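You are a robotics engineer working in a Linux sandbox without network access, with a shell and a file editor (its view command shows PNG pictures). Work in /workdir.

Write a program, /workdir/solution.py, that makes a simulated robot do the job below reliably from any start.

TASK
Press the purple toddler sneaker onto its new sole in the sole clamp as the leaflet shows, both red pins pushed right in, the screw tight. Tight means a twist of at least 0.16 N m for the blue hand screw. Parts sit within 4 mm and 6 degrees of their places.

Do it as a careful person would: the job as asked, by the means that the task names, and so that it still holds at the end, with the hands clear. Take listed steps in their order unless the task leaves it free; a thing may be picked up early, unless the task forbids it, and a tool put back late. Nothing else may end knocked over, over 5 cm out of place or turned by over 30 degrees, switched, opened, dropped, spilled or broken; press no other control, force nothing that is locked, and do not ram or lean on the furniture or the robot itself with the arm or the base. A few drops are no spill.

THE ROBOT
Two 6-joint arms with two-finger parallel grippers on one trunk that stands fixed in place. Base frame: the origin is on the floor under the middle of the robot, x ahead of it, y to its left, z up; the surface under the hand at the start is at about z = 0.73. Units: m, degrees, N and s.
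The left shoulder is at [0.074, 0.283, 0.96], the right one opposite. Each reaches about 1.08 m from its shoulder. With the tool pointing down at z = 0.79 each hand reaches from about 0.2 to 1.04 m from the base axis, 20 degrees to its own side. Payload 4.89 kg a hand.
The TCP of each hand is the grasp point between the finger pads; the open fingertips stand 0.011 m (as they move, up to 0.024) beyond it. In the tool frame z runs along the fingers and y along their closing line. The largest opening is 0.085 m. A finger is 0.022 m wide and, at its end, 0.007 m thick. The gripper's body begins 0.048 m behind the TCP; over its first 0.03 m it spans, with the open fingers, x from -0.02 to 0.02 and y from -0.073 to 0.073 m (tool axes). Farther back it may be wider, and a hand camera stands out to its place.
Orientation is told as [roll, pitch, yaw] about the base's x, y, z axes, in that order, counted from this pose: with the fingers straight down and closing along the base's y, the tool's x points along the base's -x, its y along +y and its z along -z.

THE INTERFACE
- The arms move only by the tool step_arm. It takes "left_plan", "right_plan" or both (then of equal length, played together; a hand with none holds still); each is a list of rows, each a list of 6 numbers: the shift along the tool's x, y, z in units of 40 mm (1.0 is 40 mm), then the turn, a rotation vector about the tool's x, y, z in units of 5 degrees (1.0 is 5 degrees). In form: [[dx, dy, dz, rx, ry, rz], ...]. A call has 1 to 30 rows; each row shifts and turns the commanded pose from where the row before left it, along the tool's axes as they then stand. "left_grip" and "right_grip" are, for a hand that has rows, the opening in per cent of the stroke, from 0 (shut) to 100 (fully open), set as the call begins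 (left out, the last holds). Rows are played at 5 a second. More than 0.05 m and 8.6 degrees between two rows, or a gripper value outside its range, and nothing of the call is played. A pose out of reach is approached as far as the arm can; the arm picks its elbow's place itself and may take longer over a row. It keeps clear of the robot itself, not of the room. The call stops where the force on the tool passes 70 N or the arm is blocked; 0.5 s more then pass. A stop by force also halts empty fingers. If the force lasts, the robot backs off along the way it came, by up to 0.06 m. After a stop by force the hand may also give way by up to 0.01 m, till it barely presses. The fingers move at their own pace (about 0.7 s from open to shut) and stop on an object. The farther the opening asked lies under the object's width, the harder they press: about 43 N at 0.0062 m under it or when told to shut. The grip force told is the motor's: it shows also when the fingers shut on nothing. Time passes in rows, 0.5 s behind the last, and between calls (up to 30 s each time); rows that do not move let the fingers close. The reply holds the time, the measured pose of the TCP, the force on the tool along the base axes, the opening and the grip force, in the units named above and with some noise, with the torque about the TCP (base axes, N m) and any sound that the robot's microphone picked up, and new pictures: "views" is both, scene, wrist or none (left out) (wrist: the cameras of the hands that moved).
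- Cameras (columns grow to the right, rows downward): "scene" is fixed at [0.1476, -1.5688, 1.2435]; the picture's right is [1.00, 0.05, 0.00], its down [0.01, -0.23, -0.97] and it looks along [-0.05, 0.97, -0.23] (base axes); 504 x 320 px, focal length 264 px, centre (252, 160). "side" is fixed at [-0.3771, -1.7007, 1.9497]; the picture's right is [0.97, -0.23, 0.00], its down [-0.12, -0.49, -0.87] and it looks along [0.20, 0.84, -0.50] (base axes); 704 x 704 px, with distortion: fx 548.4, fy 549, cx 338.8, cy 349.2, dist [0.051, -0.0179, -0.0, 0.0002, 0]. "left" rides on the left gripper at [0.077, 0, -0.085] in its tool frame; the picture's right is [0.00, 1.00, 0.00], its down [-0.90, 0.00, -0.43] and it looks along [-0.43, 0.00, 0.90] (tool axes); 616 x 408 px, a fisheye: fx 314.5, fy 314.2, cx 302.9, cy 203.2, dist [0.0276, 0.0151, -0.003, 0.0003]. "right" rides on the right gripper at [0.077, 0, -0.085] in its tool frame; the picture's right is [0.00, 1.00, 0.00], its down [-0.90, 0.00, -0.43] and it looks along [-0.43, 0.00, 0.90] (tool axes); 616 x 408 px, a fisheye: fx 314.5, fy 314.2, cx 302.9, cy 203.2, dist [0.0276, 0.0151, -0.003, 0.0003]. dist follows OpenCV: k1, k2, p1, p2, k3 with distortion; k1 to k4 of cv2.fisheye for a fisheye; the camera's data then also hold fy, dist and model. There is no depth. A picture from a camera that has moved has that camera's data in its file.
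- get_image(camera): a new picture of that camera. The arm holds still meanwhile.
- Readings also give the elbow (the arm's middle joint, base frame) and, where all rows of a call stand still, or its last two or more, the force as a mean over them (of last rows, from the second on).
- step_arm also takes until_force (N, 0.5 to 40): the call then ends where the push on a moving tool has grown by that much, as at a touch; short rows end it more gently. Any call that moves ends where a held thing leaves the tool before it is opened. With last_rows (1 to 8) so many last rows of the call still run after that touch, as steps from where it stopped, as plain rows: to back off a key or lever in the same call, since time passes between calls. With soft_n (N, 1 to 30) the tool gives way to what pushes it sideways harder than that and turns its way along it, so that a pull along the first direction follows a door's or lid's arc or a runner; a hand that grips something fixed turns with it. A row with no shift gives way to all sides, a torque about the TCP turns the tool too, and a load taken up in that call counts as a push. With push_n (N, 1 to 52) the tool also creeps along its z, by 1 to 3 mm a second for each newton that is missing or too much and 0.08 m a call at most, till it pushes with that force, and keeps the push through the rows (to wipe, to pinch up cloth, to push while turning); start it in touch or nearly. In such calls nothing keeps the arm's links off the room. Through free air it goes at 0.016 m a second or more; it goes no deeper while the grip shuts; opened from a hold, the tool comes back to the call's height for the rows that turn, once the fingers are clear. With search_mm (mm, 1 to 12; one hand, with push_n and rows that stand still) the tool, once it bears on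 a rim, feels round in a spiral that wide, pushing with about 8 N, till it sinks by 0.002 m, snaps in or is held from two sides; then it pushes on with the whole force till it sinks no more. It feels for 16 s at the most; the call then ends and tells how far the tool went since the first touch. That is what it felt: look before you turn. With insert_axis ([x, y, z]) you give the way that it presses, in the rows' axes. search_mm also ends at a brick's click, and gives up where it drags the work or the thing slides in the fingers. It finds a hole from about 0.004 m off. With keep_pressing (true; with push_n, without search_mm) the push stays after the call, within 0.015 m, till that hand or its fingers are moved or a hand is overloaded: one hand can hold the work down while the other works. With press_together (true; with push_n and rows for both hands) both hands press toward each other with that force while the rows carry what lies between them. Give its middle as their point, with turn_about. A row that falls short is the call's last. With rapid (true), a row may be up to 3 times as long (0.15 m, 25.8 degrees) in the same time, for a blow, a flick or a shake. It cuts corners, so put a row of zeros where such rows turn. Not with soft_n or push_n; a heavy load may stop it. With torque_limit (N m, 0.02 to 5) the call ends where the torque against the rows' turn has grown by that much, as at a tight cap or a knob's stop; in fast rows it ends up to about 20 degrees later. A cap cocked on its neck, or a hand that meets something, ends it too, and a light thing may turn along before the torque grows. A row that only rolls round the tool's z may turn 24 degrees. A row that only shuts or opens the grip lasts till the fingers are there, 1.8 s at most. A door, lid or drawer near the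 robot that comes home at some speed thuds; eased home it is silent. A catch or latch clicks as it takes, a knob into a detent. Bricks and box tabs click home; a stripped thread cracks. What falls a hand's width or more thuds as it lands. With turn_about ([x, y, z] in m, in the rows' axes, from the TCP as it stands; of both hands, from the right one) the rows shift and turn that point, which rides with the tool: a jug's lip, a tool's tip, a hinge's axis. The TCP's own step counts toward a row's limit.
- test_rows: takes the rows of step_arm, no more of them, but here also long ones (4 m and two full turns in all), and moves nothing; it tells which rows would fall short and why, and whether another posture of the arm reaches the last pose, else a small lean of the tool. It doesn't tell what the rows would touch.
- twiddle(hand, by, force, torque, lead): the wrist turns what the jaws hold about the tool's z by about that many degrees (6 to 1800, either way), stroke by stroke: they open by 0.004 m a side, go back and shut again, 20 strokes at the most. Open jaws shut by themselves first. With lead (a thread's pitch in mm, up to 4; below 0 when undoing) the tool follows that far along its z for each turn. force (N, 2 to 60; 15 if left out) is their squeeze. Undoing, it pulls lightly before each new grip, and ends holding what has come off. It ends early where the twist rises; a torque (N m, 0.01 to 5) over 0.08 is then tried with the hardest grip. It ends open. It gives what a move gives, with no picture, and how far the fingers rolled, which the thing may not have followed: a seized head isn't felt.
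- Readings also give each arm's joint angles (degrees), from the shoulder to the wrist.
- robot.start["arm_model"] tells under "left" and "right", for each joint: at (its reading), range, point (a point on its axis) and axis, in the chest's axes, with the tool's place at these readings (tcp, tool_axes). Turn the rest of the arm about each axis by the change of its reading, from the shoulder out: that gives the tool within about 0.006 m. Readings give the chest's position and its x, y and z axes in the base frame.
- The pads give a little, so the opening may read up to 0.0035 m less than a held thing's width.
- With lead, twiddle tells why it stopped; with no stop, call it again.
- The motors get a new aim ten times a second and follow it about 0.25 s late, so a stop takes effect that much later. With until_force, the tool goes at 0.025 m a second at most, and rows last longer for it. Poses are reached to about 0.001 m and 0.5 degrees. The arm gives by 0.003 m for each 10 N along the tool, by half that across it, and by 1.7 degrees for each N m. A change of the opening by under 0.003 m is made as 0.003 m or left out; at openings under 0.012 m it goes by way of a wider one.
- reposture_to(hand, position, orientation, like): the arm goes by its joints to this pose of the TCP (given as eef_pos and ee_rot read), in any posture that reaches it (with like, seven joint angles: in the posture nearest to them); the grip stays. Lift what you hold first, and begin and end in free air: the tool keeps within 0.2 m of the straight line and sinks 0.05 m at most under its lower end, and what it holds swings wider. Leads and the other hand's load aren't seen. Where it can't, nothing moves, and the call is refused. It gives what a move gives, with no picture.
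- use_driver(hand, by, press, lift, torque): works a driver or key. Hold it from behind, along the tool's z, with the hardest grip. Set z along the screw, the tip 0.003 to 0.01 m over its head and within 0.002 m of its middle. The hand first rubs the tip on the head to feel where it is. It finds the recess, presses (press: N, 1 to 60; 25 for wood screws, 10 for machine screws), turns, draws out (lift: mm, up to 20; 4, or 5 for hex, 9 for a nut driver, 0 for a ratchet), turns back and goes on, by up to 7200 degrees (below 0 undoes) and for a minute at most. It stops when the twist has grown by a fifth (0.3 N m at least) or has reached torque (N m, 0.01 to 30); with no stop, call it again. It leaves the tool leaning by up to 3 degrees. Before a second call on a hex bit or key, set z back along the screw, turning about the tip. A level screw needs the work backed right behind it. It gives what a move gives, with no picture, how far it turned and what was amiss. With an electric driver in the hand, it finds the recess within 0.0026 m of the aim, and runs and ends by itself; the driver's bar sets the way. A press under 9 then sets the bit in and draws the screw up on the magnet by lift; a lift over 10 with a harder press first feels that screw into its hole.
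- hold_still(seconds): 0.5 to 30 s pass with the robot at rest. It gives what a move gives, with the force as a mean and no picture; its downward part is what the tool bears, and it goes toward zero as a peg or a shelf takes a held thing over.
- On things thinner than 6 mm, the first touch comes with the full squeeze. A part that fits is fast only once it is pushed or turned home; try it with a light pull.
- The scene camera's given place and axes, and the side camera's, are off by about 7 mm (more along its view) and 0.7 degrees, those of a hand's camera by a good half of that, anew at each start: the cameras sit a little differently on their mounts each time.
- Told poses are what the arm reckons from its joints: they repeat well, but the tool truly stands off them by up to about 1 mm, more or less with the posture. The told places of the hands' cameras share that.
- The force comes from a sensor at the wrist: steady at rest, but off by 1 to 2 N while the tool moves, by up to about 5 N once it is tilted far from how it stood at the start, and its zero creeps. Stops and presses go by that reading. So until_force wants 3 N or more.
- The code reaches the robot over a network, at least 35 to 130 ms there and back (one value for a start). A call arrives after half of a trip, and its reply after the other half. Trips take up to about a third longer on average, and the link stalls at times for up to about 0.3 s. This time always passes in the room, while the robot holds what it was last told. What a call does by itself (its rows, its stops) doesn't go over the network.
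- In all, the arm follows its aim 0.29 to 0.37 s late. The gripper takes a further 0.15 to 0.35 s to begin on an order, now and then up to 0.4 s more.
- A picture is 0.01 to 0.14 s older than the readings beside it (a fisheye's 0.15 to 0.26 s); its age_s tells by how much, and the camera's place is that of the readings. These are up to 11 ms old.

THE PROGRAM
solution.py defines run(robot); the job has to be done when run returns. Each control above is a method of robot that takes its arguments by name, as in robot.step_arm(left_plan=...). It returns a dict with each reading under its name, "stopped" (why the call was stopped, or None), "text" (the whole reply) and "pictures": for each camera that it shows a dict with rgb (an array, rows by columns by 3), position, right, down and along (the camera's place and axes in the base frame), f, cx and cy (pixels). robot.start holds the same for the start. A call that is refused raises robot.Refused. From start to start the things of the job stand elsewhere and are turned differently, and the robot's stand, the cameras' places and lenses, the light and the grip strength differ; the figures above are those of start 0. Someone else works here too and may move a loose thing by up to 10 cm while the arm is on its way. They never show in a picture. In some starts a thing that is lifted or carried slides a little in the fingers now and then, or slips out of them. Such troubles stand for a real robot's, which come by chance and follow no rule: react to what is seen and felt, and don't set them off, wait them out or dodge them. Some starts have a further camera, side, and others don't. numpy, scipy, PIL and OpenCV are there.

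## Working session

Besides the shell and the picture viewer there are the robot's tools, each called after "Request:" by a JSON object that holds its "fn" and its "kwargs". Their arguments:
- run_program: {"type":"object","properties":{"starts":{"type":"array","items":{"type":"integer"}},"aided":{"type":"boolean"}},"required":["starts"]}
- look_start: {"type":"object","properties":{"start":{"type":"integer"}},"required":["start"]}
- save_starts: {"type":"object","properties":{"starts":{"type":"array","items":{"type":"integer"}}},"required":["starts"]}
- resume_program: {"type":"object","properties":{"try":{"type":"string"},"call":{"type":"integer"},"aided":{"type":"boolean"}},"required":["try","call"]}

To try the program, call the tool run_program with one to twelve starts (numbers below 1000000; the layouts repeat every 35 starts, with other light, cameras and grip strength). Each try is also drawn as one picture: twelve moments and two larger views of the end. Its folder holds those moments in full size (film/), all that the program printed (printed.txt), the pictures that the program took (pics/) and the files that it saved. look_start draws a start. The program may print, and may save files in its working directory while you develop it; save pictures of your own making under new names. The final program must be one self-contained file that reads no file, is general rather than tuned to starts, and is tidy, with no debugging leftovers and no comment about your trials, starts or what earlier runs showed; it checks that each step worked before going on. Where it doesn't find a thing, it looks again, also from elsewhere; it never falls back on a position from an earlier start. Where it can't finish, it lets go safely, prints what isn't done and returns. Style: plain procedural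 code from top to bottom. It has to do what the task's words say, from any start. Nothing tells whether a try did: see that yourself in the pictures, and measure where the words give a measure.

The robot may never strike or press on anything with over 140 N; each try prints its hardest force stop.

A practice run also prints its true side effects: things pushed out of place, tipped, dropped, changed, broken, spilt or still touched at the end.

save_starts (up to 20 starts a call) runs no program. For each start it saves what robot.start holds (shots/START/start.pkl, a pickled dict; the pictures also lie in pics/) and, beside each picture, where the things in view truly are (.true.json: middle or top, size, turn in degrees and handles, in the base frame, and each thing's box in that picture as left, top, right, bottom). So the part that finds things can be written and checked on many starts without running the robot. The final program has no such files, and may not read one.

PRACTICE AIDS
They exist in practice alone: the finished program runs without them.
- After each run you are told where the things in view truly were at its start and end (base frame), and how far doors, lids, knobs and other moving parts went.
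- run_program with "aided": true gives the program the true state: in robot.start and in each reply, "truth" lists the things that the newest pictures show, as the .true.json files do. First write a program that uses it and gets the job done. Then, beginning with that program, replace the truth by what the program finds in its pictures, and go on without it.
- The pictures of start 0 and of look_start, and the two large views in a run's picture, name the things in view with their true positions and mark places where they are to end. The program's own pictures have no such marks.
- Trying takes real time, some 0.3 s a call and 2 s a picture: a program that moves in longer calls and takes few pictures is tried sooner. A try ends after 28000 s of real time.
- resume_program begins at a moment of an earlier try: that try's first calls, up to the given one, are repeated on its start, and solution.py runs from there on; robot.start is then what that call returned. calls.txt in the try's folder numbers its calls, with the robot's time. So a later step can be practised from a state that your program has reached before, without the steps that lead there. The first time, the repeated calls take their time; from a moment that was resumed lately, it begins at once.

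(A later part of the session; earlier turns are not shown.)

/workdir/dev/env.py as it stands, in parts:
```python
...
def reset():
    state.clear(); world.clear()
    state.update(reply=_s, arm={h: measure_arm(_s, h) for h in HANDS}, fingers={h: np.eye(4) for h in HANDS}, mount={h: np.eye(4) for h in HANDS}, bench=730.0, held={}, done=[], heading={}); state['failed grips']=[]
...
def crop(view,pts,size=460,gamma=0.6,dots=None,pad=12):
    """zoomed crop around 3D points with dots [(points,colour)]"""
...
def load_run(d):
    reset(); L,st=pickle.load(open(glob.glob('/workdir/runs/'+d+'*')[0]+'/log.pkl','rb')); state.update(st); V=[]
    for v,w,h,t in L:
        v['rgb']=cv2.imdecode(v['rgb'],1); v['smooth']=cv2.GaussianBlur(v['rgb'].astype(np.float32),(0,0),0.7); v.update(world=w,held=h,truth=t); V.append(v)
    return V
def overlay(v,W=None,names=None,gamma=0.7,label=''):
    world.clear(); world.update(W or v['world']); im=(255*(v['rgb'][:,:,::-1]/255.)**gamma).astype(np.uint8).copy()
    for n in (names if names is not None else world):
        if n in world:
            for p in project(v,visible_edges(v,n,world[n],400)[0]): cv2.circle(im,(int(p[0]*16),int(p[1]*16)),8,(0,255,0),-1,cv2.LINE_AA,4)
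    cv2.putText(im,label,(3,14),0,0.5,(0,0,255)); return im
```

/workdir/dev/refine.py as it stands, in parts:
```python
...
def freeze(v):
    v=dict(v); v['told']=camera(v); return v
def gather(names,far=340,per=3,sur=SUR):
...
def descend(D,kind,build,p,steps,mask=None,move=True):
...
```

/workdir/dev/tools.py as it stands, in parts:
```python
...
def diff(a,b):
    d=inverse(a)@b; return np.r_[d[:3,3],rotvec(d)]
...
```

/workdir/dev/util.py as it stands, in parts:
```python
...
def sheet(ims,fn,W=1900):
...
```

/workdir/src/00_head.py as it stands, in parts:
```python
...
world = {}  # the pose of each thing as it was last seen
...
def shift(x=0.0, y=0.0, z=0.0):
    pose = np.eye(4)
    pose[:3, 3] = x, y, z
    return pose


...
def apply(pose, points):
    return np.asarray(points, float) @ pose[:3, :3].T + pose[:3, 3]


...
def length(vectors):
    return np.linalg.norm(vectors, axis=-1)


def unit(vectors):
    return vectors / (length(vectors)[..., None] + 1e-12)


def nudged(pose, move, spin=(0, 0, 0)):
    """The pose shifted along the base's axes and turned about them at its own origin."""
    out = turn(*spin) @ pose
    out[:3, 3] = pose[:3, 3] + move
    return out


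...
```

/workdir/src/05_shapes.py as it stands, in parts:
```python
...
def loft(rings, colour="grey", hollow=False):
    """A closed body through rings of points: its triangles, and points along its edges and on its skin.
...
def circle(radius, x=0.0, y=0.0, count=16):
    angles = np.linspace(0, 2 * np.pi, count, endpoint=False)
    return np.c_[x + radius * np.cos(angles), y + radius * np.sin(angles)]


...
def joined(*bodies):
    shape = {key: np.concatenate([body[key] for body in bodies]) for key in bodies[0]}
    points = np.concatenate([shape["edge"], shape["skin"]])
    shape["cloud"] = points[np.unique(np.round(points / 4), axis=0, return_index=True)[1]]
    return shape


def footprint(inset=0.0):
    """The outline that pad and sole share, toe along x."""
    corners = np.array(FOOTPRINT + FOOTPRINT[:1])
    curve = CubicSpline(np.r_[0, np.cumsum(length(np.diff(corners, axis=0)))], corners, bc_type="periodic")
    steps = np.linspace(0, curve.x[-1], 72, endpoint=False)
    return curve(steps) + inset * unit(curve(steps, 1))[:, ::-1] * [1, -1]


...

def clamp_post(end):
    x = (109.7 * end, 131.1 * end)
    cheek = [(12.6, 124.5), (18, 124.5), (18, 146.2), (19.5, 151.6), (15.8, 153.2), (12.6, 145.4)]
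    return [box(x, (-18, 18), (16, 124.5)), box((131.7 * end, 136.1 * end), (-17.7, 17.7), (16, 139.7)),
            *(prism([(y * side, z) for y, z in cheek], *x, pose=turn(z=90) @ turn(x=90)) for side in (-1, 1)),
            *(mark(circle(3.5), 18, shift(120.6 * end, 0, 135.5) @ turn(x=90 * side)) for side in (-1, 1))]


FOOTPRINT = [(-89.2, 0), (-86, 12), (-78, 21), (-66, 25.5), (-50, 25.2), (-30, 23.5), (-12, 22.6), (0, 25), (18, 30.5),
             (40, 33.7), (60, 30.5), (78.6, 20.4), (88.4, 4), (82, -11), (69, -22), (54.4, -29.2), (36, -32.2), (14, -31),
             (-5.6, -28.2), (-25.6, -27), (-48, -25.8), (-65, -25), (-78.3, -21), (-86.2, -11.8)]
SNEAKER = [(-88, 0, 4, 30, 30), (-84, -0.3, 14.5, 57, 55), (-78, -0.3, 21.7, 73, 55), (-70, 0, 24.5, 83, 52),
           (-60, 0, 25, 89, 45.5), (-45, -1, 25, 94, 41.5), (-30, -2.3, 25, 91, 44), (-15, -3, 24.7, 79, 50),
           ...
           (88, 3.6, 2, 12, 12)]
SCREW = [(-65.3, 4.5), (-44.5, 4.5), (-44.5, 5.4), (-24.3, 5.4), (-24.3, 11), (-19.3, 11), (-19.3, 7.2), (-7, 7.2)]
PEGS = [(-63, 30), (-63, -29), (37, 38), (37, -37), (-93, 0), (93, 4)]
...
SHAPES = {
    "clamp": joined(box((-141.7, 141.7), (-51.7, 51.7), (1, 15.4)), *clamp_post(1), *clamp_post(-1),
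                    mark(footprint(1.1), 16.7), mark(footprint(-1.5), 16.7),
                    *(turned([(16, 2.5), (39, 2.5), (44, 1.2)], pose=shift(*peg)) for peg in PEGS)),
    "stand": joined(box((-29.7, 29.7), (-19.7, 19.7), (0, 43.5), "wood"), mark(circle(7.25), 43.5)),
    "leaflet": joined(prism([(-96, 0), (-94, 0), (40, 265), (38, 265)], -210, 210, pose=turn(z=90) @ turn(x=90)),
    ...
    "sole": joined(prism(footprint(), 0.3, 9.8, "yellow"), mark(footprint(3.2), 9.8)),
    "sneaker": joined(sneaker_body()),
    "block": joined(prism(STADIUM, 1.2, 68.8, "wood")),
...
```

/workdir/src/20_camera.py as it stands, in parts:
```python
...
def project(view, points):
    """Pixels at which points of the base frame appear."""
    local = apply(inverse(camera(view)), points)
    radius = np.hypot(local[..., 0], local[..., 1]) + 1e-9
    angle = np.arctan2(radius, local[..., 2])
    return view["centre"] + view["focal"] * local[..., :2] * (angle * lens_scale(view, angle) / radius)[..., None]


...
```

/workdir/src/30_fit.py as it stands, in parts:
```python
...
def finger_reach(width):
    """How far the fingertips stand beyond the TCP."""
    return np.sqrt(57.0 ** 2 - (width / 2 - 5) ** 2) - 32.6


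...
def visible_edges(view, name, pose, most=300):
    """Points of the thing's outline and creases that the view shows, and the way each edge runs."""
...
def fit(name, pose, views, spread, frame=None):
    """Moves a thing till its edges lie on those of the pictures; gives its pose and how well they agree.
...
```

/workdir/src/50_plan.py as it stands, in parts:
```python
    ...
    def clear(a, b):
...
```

View /workdir/v/a.png

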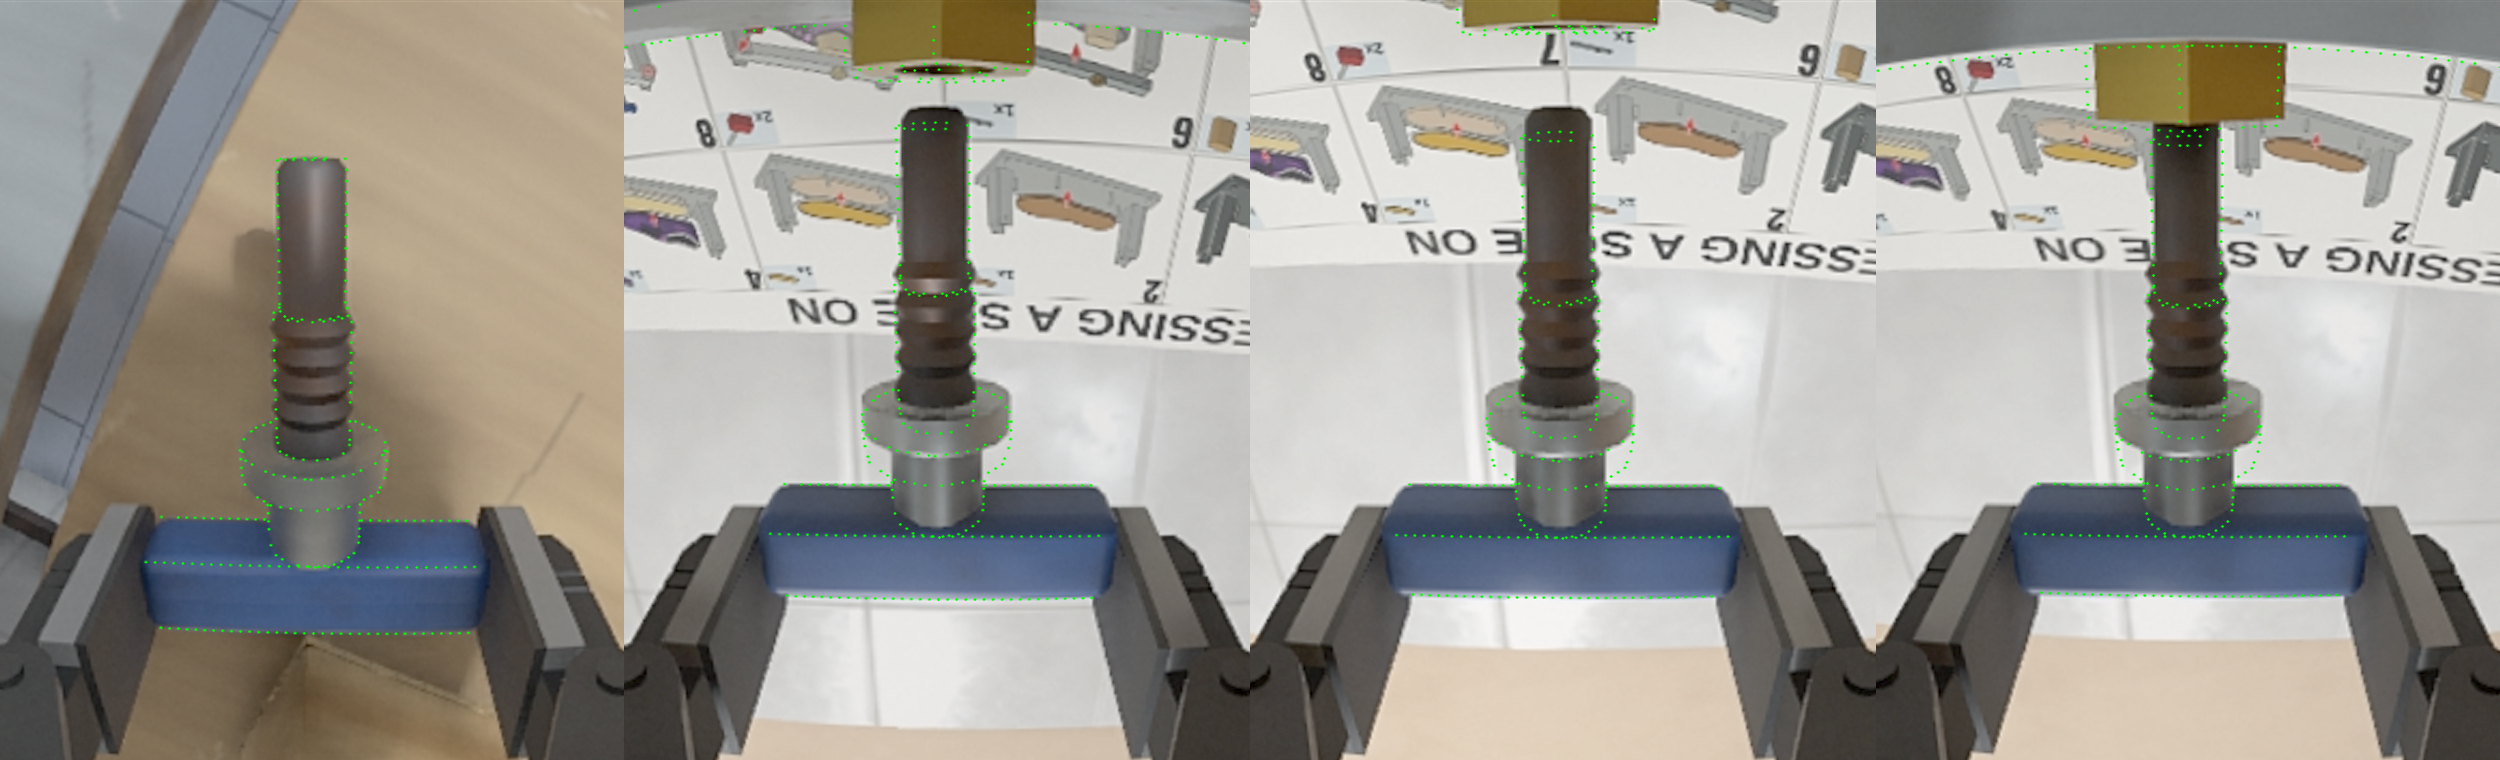

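```bash
cd /workdir/dev; cat refine.py; cat > /tmp/a.py <<'E'
exec(open('env.py').read())
V=load_run('011'); ims=[]
P0=V[5]['world']['sneaker']
xs=np.arange(-100,20,0.2); ys=np.arange(35,-35,-0.2); X,Y=np.meshgrid(xs,ys)
Z=np.interp(X,[-84,-78,-70,-60,-45,-30,-15,0],[55,55,52,45.5,41.5,44,50,56])-2.5
for i in (0,1,2,3,4,5):
    im=cv2.remap(V[i]['rgb'][:,:,::-1].copy(),project(V[i],apply(P0,np.dstack([X,Y,Z]))).astype(np.float32),None,cv2.INTER_CUBIC)
    im=(255*(im/255.)**0.6).astype(np.uint8)
    for x in range(-90,20,10):
        cv2.putText(im,str(x),(int((x+100)*5)-10,345),0,0.35,(0,255,255))
        for y in range(-30,31,10): cv2.circle(im,(int((x+100)*5),int((35-y)*5)),1,(0,0,255) if y==0 else (0,255,0),-1)
    ims.append(im)
sheet(ims,'/workdir/v/a.png')
E
python /tmp/a.py
```

```text
exec(open('/workdir/dev/env.py').read())
def freeze(v):
    v=dict(v); v['told']=camera(v); return v
def gather(names,far=340,per=3,sur=SUR):
    D={n:[] for n in names}; sets=[]
    V=load_q3(); sets.append(([freeze(v) for v in V],dict(W3),9))
    for d in sur:
        V,W=cal_survey(d); sets.append(([freeze(v) for v in V],W,per))
        keep=set()
    reset()
    for V,W,n in sets:
        world.clear(); world.update(W)
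        for name in W:
            if kind_of(name) in names:
                vs=[v for v in good_views(name,W[name],V,n) if length(camera(v)[:3,3]-W[name][:3,3])<far]
                if not vs: continue
                P,q=fit(name,W[name],good_views(name,W[name],V,6),[1.5,1.5,0,0,0,2])
                for v in vs: D[kind_of(name)].append([v,P,name,W,P])
    return D
def refit(D,s=0.6):
    for d in D:
        world.clear(); world.update(d[3]); d[1]=fit(d[2],d[4],[d[0]],[s,s,0,0,0,0.2])[0]
def score(D):
    t=0
    for v,P,name,W,_ in D:
        world.clear(); e,a=visible_edges(v,name,P,2000)
        if len(e)<5: continue
        n,pl,w=edges_near(v,e,a,4); t+=(w/(1+(pl/1.2)**2)).max(1).mean()
    return t/len(D)
def descend(D,kind,build,p,steps,mask=None,move=True):
    p=np.array(p,float)
    def f(p): SHAPES[kind]=build(p); return score(D)
    for st in steps:
        f(p)
        if move: refit(D)
        best=f(p); b0=best
        for i in np.ndindex(p.shape):
            m=1 if mask is None else mask[i]
            if not m: continue
            for sg in (1,-1):
                q=p.copy(); q[i]+=sg*st*m; s=f(q)
                if s>best+1e-4: best,p=s,q; break
        print(kind,st,round(b0,4),round(best,4),flush=True)
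    f(p); print(np.round(p,1).tolist()); return p
```

View /workdir/v/a.png

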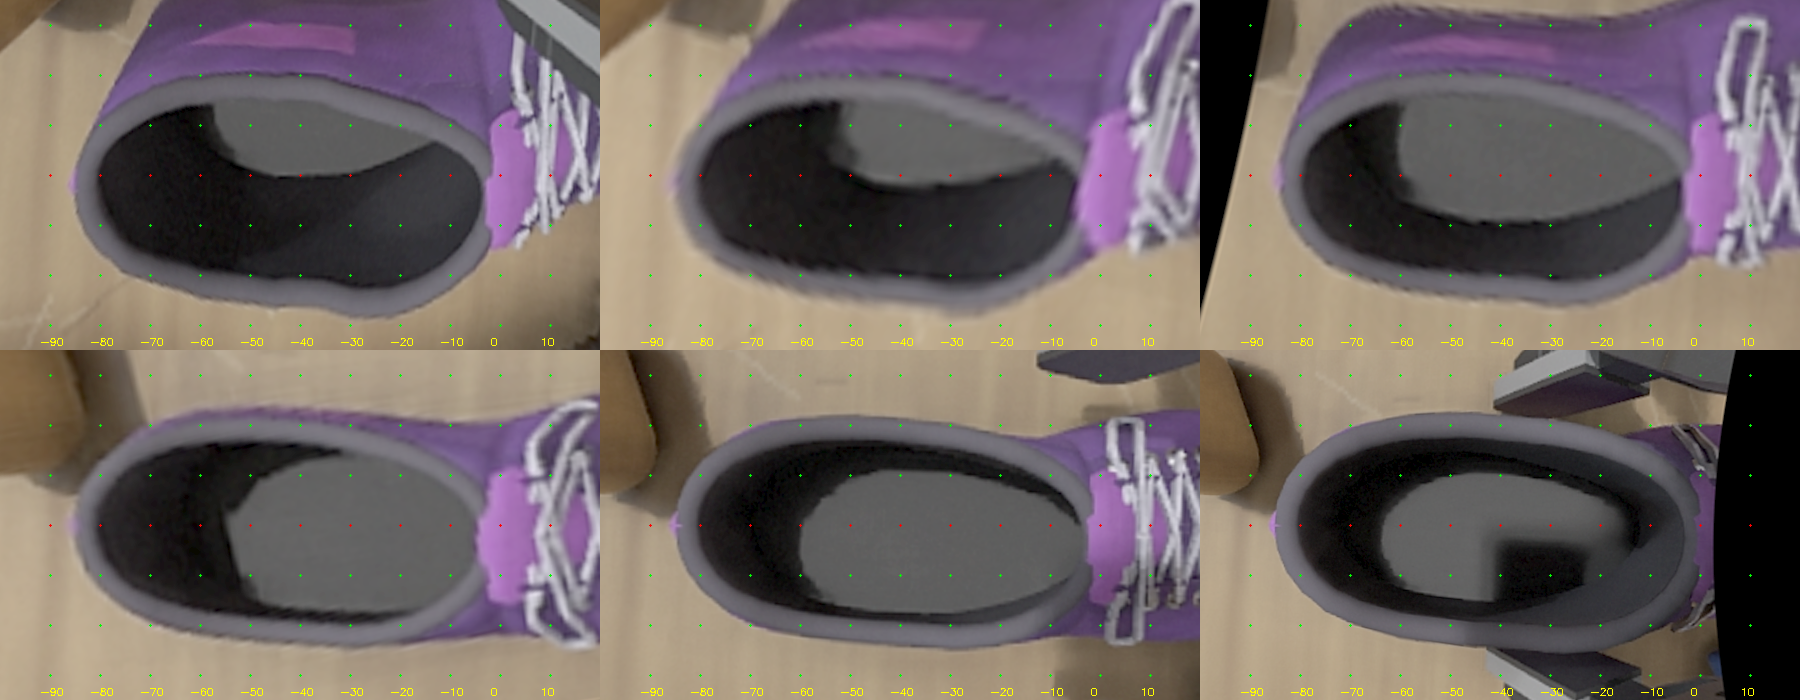

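```bash
cd /workdir && python - <<'E'
p='src/05_shapes.py'; s=open(p).read()
a=s.index('def footprint'); b=s.index('def clamp_post')
s=s[:a]+'''def loop(corners, count):
    """Points of the smooth closed curve through these corners, and the way it runs at each."""
    corners = np.array(corners + corners[:1])
    curve = CubicSpline(np.r_[0, np.cumsum(length(np.diff(corners, axis=0)))], corners, bc_type="periodic")
    steps = np.linspace(0, curve.x[-1], count, endpoint=False)
    return curve(steps), unit(curve(steps, 1))


def footprint(inset=0.0):
    """The outline that pad and sole share, toe along x."""
    points, along = loop(FOOTPRINT, 72)
    return points + inset * along[:, ::-1] * [1, -1]


def sneaker_body():
    rings = []
    for x, middle, half, arch, top in SNEAKER:
        side = [(half * np.cos(angle), arch * np.sin(angle)) for angle in np.linspace(0, np.arcsin(min(top / arch, 0.99)), 7)]
        rings.append([(x, middle + y, z) for y, z in side] + [(x, middle - y, z) for y, z in side[::-1]])
    body = loft(rings, "purple")
    body["colour"][(body["skin"][:, 0] < -5) & (body["normal"][:, 2] > 0.5)] = "grey"
    return body


def sneaker_collar():
    points, along = loop(COLLAR, 30)
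    out = unit(np.cross(along, (0, 0, 1)))
    rings = points[:, None] + circle(2.2, count=8) @ np.stack([out, np.cross(out, along)], 1)
    return loft([*rings, rings[0]])


'''+s[b:]
s=s.replace('SCREW = [','''COLLAR = [(-82.5, 0, 53), (-77, 10, 52.5), (-62, 17.2, 45), (-45, 18.5, 41), (-28, 17.3, 44.5), (-10, 11, 52),
          (-0.5, -2.5, 54), (-10, -16.5, 52), (-28, -21.7, 44.5), (-45, -21, 41), (-62, -18, 45), (-77, -10, 52.5)]
SCREW = [''').replace('joined(sneaker_body())','joined(sneaker_body(), sneaker_collar())')
open(p,'w').write(s)
E
cd dev; cat > /tmp/a.py <<'E'
exec(open('refine.py').read())
D=gather(['sneaker'],per=2)['sneaker']
V=load_run('011'); W=V[5]['world']; 
ex=[[freeze(V[i]),W['sneaker'],'sneaker',W,W['sneaker']] for i in (0,1,2,3,4,4,5,5)]
reset(); D+=ex; print(len(D))
S0=np.array(SNEAKER,float); S0[1:8,4]=[50,52,48.5,43.5,40.5,43.5,49]
SNEAKER=S0
def b1(p):
    global COLLAR; COLLAR=[tuple(r) for r in p]; return joined(sneaker_body(),sneaker_collar())
def b2(p):
    global SNEAKER; SNEAKER=p; return joined(sneaker_body(),sneaker_collar())
t=time.time()
c=descend(D,'sneaker',b1,COLLAR,[0.8]); print(time.time()-t)
m=np.zeros(S0.shape); m[:9,1:]=[1,1,5,1]; m[:2,0]=1
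s=descend(D,'sneaker',b2,S0,[0.7],m)
c=descend(D,'sneaker',b1,c,[0.4])
ims=[]
for d in D[-7:]+D[:3]:
    world.clear(); ims.append(crop(d[0],apply(d[1],SHAPES['sneaker']['cloud']),520,dots=[(visible_edges(d[0],'sneaker',d[1],1200)[0],(0,255,0))]))
sheet([i for i in ims if i is not None],'/workdir/v/a.png')
E
timeout 570 python /tmp/a.py
```

```text
32
sneaker 0.8 0.5279 0.5937
[[-83.3, 0.8, 53.8], [-77.8, 10.8, 52.5], [-62.8, 18.0, 45.8], [-44.2, 19.3, 41.0], [-28.0, 17.3, 45.3], [-10.0, 11.0, 52.8], [-0.5, -1.7, 53.2], [-9.2, -16.5, 52.0], [-28.0, -21.7, 45.3], [-45.0, -21.0, 41.0], [-62.8, -18.8, 45.8], [-77.8, -10.8, 53.3]]
11.74004864692688
sneaker 0.7 0.5999 0.6131
[[-87.3, 0.0, 4.0, 30.0, 30.0], [-84.0, -0.3, 14.5, 57.0, 50.7], [-78.0, -0.3, 21.0, 73.0, 51.3], [-70.0, 0.0, 24.5, 83.0, 48.5], [-60.0, 0.0, 25.0, 92.5, 43.5], [-45.0, -1.0, 25.0, 94.0, 40.5], [-30.0, -2.3, 25.0, 91.0, 42.8], [-15.0, -3.7, 24.7, 75.5, 49.7], [0.0, -2.6, 26.2, 65.5, 56.7], [15.0, -1.5, 30.0, 52.0, 50.0], [30.0, -0.4, 32.0, 47.0, 45.5], [45.0, 0.2, 32.0, 37.0, 35.5], [60.0, 1.0, 29.0, 33.0, 32.0], [72.0, 2.0, 22.7, 30.0, 30.0], [80.0, 2.8, 16.5, 25.0, 25.0], [85.0, 3.8, 9.5, 20.0, 20.0], [88.0, 3.6, 2.0, 12.0, 12.0]]
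sneaker 0.4 0.6132 0.6292
[[-82.9, 1.2, 53.8], [-78.2, 10.8, 52.9], [-62.8, 18.4, 45.8], [-44.2, 19.7, 41.4], [-28.0, 17.3, 45.3], [-10.0, 11.0, 52.8], [-0.5, -1.7, 52.8], [-9.2, -16.5, 52.0], [-28.4, -21.7, 45.7], [-45.0, -21.0, 41.0], [-62.8, -18.8, 46.2], [-78.2, -10.8, 53.7]]
```

View /workdir/v/a.png

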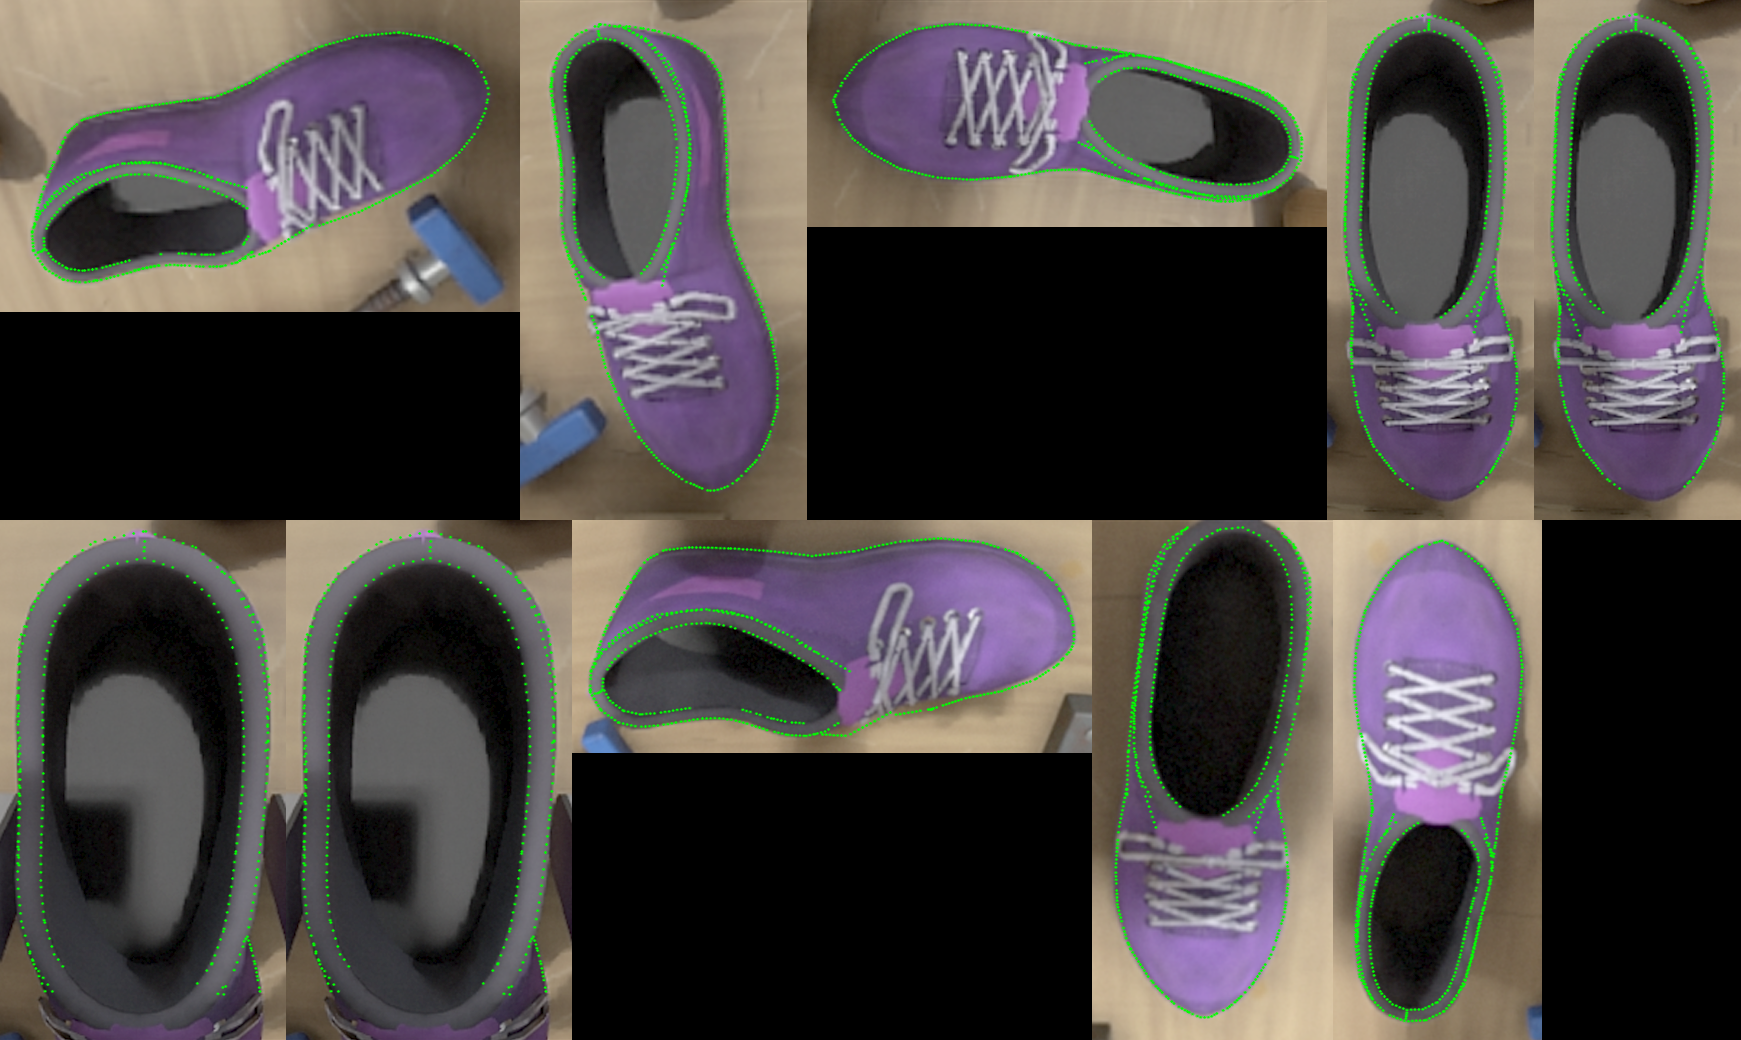

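```bash
cd /workdir && python - <<'E'
p='src/05_shapes.py'; s=open(p).read()
a=s.index('SNEAKER = ['); b=s.index('SCREW = [')
s=s[:a]+'''SNEAKER = [(-87.5, 0, 4, 30, 30), (-84, -0.3, 14.5, 57, 50.7), (-78, -0.3, 21, 73, 51.3), (-70, 0, 24.5, 83, 48.5),
           (-60, 0, 25, 92, 43.5), (-45, -1, 25, 94, 40.5), (-30, -2.3, 25, 91, 42.8), (-15, -3.5, 24.7, 76, 49.7),
           (0, -2.6, 26.2, 66, 56.5), (15, -1.5, 30, 52, 50), (30, -0.4, 32, 47, 45.5), (45, 0.2, 32, 37, 35.5),
           (60, 1, 29, 33, 32), (72, 2, 22.7, 30, 30), (80, 2.8, 16.5, 25, 25), (85, 3.8, 9.5, 20, 20),
           (88, 3.6, 2, 12, 12)]
COLLAR = [(-82.9, 1.2, 53.8), (-78.2, 10.8, 52.9), (-62.8, 18.4, 45.8), (-44.2, 19.7, 41.4), (-28, 17.3, 45.3),
          (-10, 11, 52.8), (-0.5, -1.7, 52.8), (-9.2, -16.5, 52), (-28.4, -21.7, 45.7), (-45, -21, 41),
          (-62.8, -18.8, 46.2), (-78.2, -10.8, 53.7)]
'''+s[b:]
open(p,'w').write(s)
E
cd dev; cat > /tmp/a.py <<'E'
exec(open('env.py').read())
for run,idx in (('010',(23,24)),('011',(6,7,13,14,20)),('012',(2,9,16,17)),('014',(2,3))):
    V=load_run(run)
    for i in idx:
        v=V[i]; world.clear(); world.update(v['world']); h=v['held'][v['hand']]; name=h['name']
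        if run=='011' and i==7: h=V[6]['held'][v['hand']]
        P=v['tool']@h['pose']; grip=v["tool"] @ shift(z=finger_reach(v["width"]) - 6)
        print(run,i,name)
        for dz in (0,4,8):
            p,a=fit(name,nudged(P,(0,0,-dz)),[v],(3,1.5,3,1.5,3,2),grip)
            p2,a2=fit(name,p,[v],(1.5,1,1.5,1,2,1),grip)
            print('   ',dz,'%.3f'%a,diff(P,p),'%.3f'%a2,diff(P,p2))
E
python /tmp/a.py
```

```text
010 23 sole
    0 0.542 [-0.66 -0.03 -3.65  0.01  1.07  0.29] 0.542 [-0.71 -0.03 -3.7   0.05  1.07  0.3 ]
    4 0.543 [-0.72 -0.03 -3.7   0.06  1.06  0.29] 0.543 [-0.72 -0.03 -3.7   0.09  1.07  0.3 ]
    8 0.543 [-0.77 -0.03 -3.75  0.11  1.05  0.29] 0.543 [-0.73 -0.03 -3.71  0.13  1.07  0.3 ]
010 24 sole
    0 0.559 [-0.49 -0.36  0.32 -0.09  0.02 -0.09] 0.560 [-0.5  -0.36  0.32 -0.11  0.01 -0.09]
    4 0.558 [-0.51 -0.36  0.29 -0.03  0.01 -0.1 ] 0.560 [-0.51 -0.36  0.32 -0.06  0.01 -0.09]
    8 0.557 [-0.54 -0.36  0.25  0.01 -0.01 -0.1 ] 0.559 [-0.49 -0.36  0.32 -0.02  0.01 -0.1 ]
011 6 sneaker
    0 0.346 [ 0.38  2.29 -0.52  0.67 -1.82  0.87] 0.349 [ 0.6   2.6  -0.25  0.99 -2.22  0.99]
    4 0.345 [ 0.35  2.29 -0.63  0.68 -1.77  0.87] 0.349 [ 0.57  2.61 -0.28  1.01 -2.18  0.99]
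    8 0.325 [ -2.6   -1.02 -10.41  -0.97  -2.     1.24] 0.330 [ -2.84  -1.22 -10.68  -1.45  -1.98   1.38]
011 7 sneaker
    0 0.258 [-0.29  2.29  0.6  -0.09 -2.    1.08] 0.252 [-1.11  1.77 -0.6   0.29 -1.42  0.42]
    4 0.295 [-0.77 -0.88 -7.12  0.   -4.67  0.91] 0.304 [-0.72 -0.88 -6.99 -0.29 -5.2   1.15]
    8 0.324 [ 3.34 -2.14 -9.19 -0.83 -2.56  0.44] 0.326 [ 3.51 -2.23 -9.05 -1.03 -2.87  0.51]
011 13 block
    0 0.602 [ 0.85  0.3  -0.77  0.08 -0.98  0.01] 0.601 [ 0.87  0.3  -0.78  0.08 -1.    0.03]
    4 0.601 [ 0.92  0.29 -0.85  0.08 -0.97 -0.01] 0.602 [ 0.89  0.3  -0.79  0.08 -1.    0.01]
    8 0.596 [ 1.    0.29 -0.93  0.08 -0.95 -0.04] 0.601 [ 0.9   0.3  -0.8   0.08 -0.99 -0.01]
011 14 block
    0 0.575 [-0.8  -0.36 -5.2  -0.13  0.78  0.03] 0.577 [-0.71 -0.38 -5.33 -0.14  0.82  0.01]
    4 0.577 [-0.71 -0.37 -5.31 -0.13  0.8   0.01] 0.576 [-0.69 -0.38 -5.34 -0.15  0.84 -0.02]
    8 0.576 [-0.63 -0.38 -5.4  -0.14  0.82 -0.02] 0.576 [-0.68 -0.39 -5.36 -0.15  0.85 -0.04]
011 20 beam
    0 0.674 [-1.15 -0.47 -0.94 -0.26 -0.02 -0.02] 0.676 [-1.26 -0.5  -0.97 -0.34 -0.03 -0.01]
    4 0.675 [-1.27 -0.46 -0.98 -0.24 -0.03 -0.02] 0.676 [-1.31 -0.5  -0.98 -0.33 -0.04 -0.01]
    8 0.670 [-1.39 -0.45 -1.03 -0.22 -0.03 -0.02] 0.676 [-1.36 -0.49 -1.   -0.31 -0.04 -0.01]
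012 2 first pin
    0 0.552 [ 0.94  0.29 -1.47  0.06  0.29  0.05] 0.557 [ 1.14  0.31 -1.75  0.07  0.43  0.01]
    4 0.573 [ 1.7   0.27 -2.46  0.04  0.43  0.  ] 0.575 [ 1.62  0.31 -2.31  0.05  0.18 -0.02]
    8 0.560 [ 2.41  0.26 -3.26  0.05  0.02 -0.02] 0.568 [ 2.17  0.29 -2.94  0.06  0.05 -0.04]
012 9 second pin
    0 0.580 [ 1.12  0.06 -2.87 -0.05 -0.74 -0.  ] 0.599 [ 1.4   0.06 -3.2  -0.07 -0.88 -0.02]
    4 0.606 [ 1.63  0.04 -3.51 -0.03 -0.83  0.  ] 0.608 [ 1.71  0.04 -3.58 -0.05 -0.96 -0.01]
    8 0.607 [ 2.23  0.01 -4.24 -0.03 -1.    0.  ] 0.609 [ 2.1   0.02 -4.05 -0.04 -1.07 -0.  ]
012 16 screw
    0 0.433 [-1.07 -0.52  0.02  0.38  0.13  0.44] 0.435 [-1.09 -0.55  0.03  0.43  0.15  0.57]
    4 0.433 [-1.21 -0.52  0.1   0.38  0.11  0.42] 0.434 [-1.12 -0.55  0.05  0.43  0.14  0.56]
    8 0.416 [-4.5  -0.46  2.71  0.4  -1.69 -0.2 ] 0.417 [-4.3  -0.51  2.56  0.44 -2.01 -0.22]
012 17 screw
    0 0.451 [-1.29  0.44 -0.3  -0.28  2.7   0.13] 0.449 [-1.33  0.47 -0.25 -0.3   2.92  0.16]
    4 0.451 [-1.24  0.44 -0.35 -0.29  2.64  0.13] 0.451 [-1.32  0.48 -0.25 -0.31  2.91  0.16]
    8 0.190 [ -2.2    0.07 -10.97   0.06   0.38  -0.17] 0.190 [ -2.25   0.09 -10.95   0.02   0.34  -0.24]
014 2 screw
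    0 0.436 [-0.21 -0.45  0.72 -0.25  0.24  0.5 ] 0.437 [-0.22 -0.48  0.73 -0.22  0.27  0.66]
    4 0.437 [-0.34 -0.44  0.79 -0.25  0.24  0.49] 0.437 [-0.24 -0.47  0.74 -0.22  0.27  0.65]
    8 0.433 [-0.5  -0.44  0.89 -0.25  0.26  0.49] 0.437 [-0.26 -0.47  0.75 -0.23  0.28  0.65]
014 3 screw
    0 0.393 [-3.77  0.23 -4.14  0.12 -5.49 -0.46] 0.415 [-4.15  0.23 -3.95  0.08 -6.87 -0.53]
    4 0.495 [-0.82  0.24 -6.5   0.22  3.59 -0.22] 0.499 [-0.79  0.23 -6.5   0.23  3.8  -0.28]
    8 0.494 [-0.78  0.22 -6.52  0.24  3.58 -0.2 ] 0.500 [-0.78  0.22 -6.5   0.24  3.79 -0.26]
```

```bash
cd /workdir/dev; cat > /tmp/a.py <<'E'
exec(open('env.py').read())
ims=[]
for run,idx in (('010',(16,17)),('011',(6,7))):
    V=load_run(run)
    for i in idx:
        v=V[i]; world.clear(); world.update(v['world']); h=v['held'][v['hand']]; name=h['name']
        if run=='011' and i==7: h=V[6]['held'][v['hand']]
        P=v['tool']@h['pose']; grip=v["tool"] @ shift(z=finger_reach(v["width"]) - 6)
        print(run,i,name,v['width'])
        for s in (0.8,0.82,0.84,0.86,0.88,0.9,0.92):
            S=np.diag([1,s,1,1])
            p,a=fit(name,P@S,[v],(3,1.5,3,1.5,3,2),grip)
            print('   ',s,'%.3f'%a,diff(P,p@np.linalg.inv(S)))
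            if s==0.86: ims.append(overlay(v,{name:p},[name]))
sheet(ims,'/workdir/v/a.png',1300)
E
python /tmp/a.py
```

```text
010 16 pad 44.4
    0.8 0.434 [-0.33 -0.63  3.95 -0.18 -1.79  0.49]
    0.82 0.490 [-0.16 -0.6   2.39  0.05 -0.61  0.83]
    0.84 0.527 [-0.08 -0.48  0.58  0.22 -0.09  0.94]
    0.86 0.516 [ 0.04 -0.36 -1.09  0.18  0.63  1.05]
    0.88 0.467 [ 0.27 -0.19 -2.59 -0.14  1.53  1.08]
    0.9 0.433 [ 0.56  0.09 -3.88 -0.44  2.68  0.94]
    0.92 0.395 [ 0.72  0.36 -5.22 -0.53  3.8   0.82]
010 17 pad 44.4
    0.8 0.494 [-0.87 -0.47  4.08 -0.13 -1.88 -0.06]
    0.82 0.523 [-0.84 -0.28  2.37 -0.12 -1.3  -0.07]
    0.84 0.541 [-0.58 -0.05  0.85 -0.34 -0.42 -0.15]
    0.86 0.557 [-0.75  0.09 -0.84 -0.42  0.21 -0.06]
    0.88 0.541 [-0.8   0.17 -2.51 -0.19  0.91  0.07]
    0.9 0.493 [-0.63  0.25 -4.12 -0.09  1.75  0.24]
    0.92 0.447 [-0.39  0.37 -5.64 -0.11  2.76  0.34]
011 6 sneaker 48.9
    0.8 0.420 [ 0.22 -2.25  4.33 -0.42  2.14 -1.25]
    0.82 0.421 [-0.29 -2.25  2.54 -0.76  2.05 -0.92]
    0.84 0.425 [-1.29 -2.32  0.18 -1.22  2.52 -0.57]
    0.86 0.432 [-1.27 -1.12 -0.96  0.18  1.8  -0.32]
    0.88 0.480 [-0.92 -1.44 -1.66 -0.4   0.65 -0.13]
    0.9 0.479 [-0.53 -1.84 -2.3  -0.98 -0.44 -0.04]
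    0.92 0.417 [-0.32 -2.25 -3.05 -1.45 -1.44 -0.06]
011 7 sneaker 48.9
    0.8 0.351 [ 0.51 -1.68  4.78  0.82  1.78 -1.38]
    0.82 0.359 [-0.43 -2.05  2.59  0.03  2.07 -1.08]
    0.84 0.366 [-1.24 -2.2   0.55 -0.02  2.24 -1.13]
    0.86 0.380 [-1.97 -1.27 -1.22  0.44  2.07 -0.45]
    0.88 0.411 [-1.62 -1.58 -1.99 -0.15  0.95 -0.24]
    0.9 0.413 [-1.39 -2.01 -2.82 -0.88 -0.02 -0.04]
    0.92 0.402 [-1.06 -1.52 -3.36 -0.42 -1.21  0.18]
```

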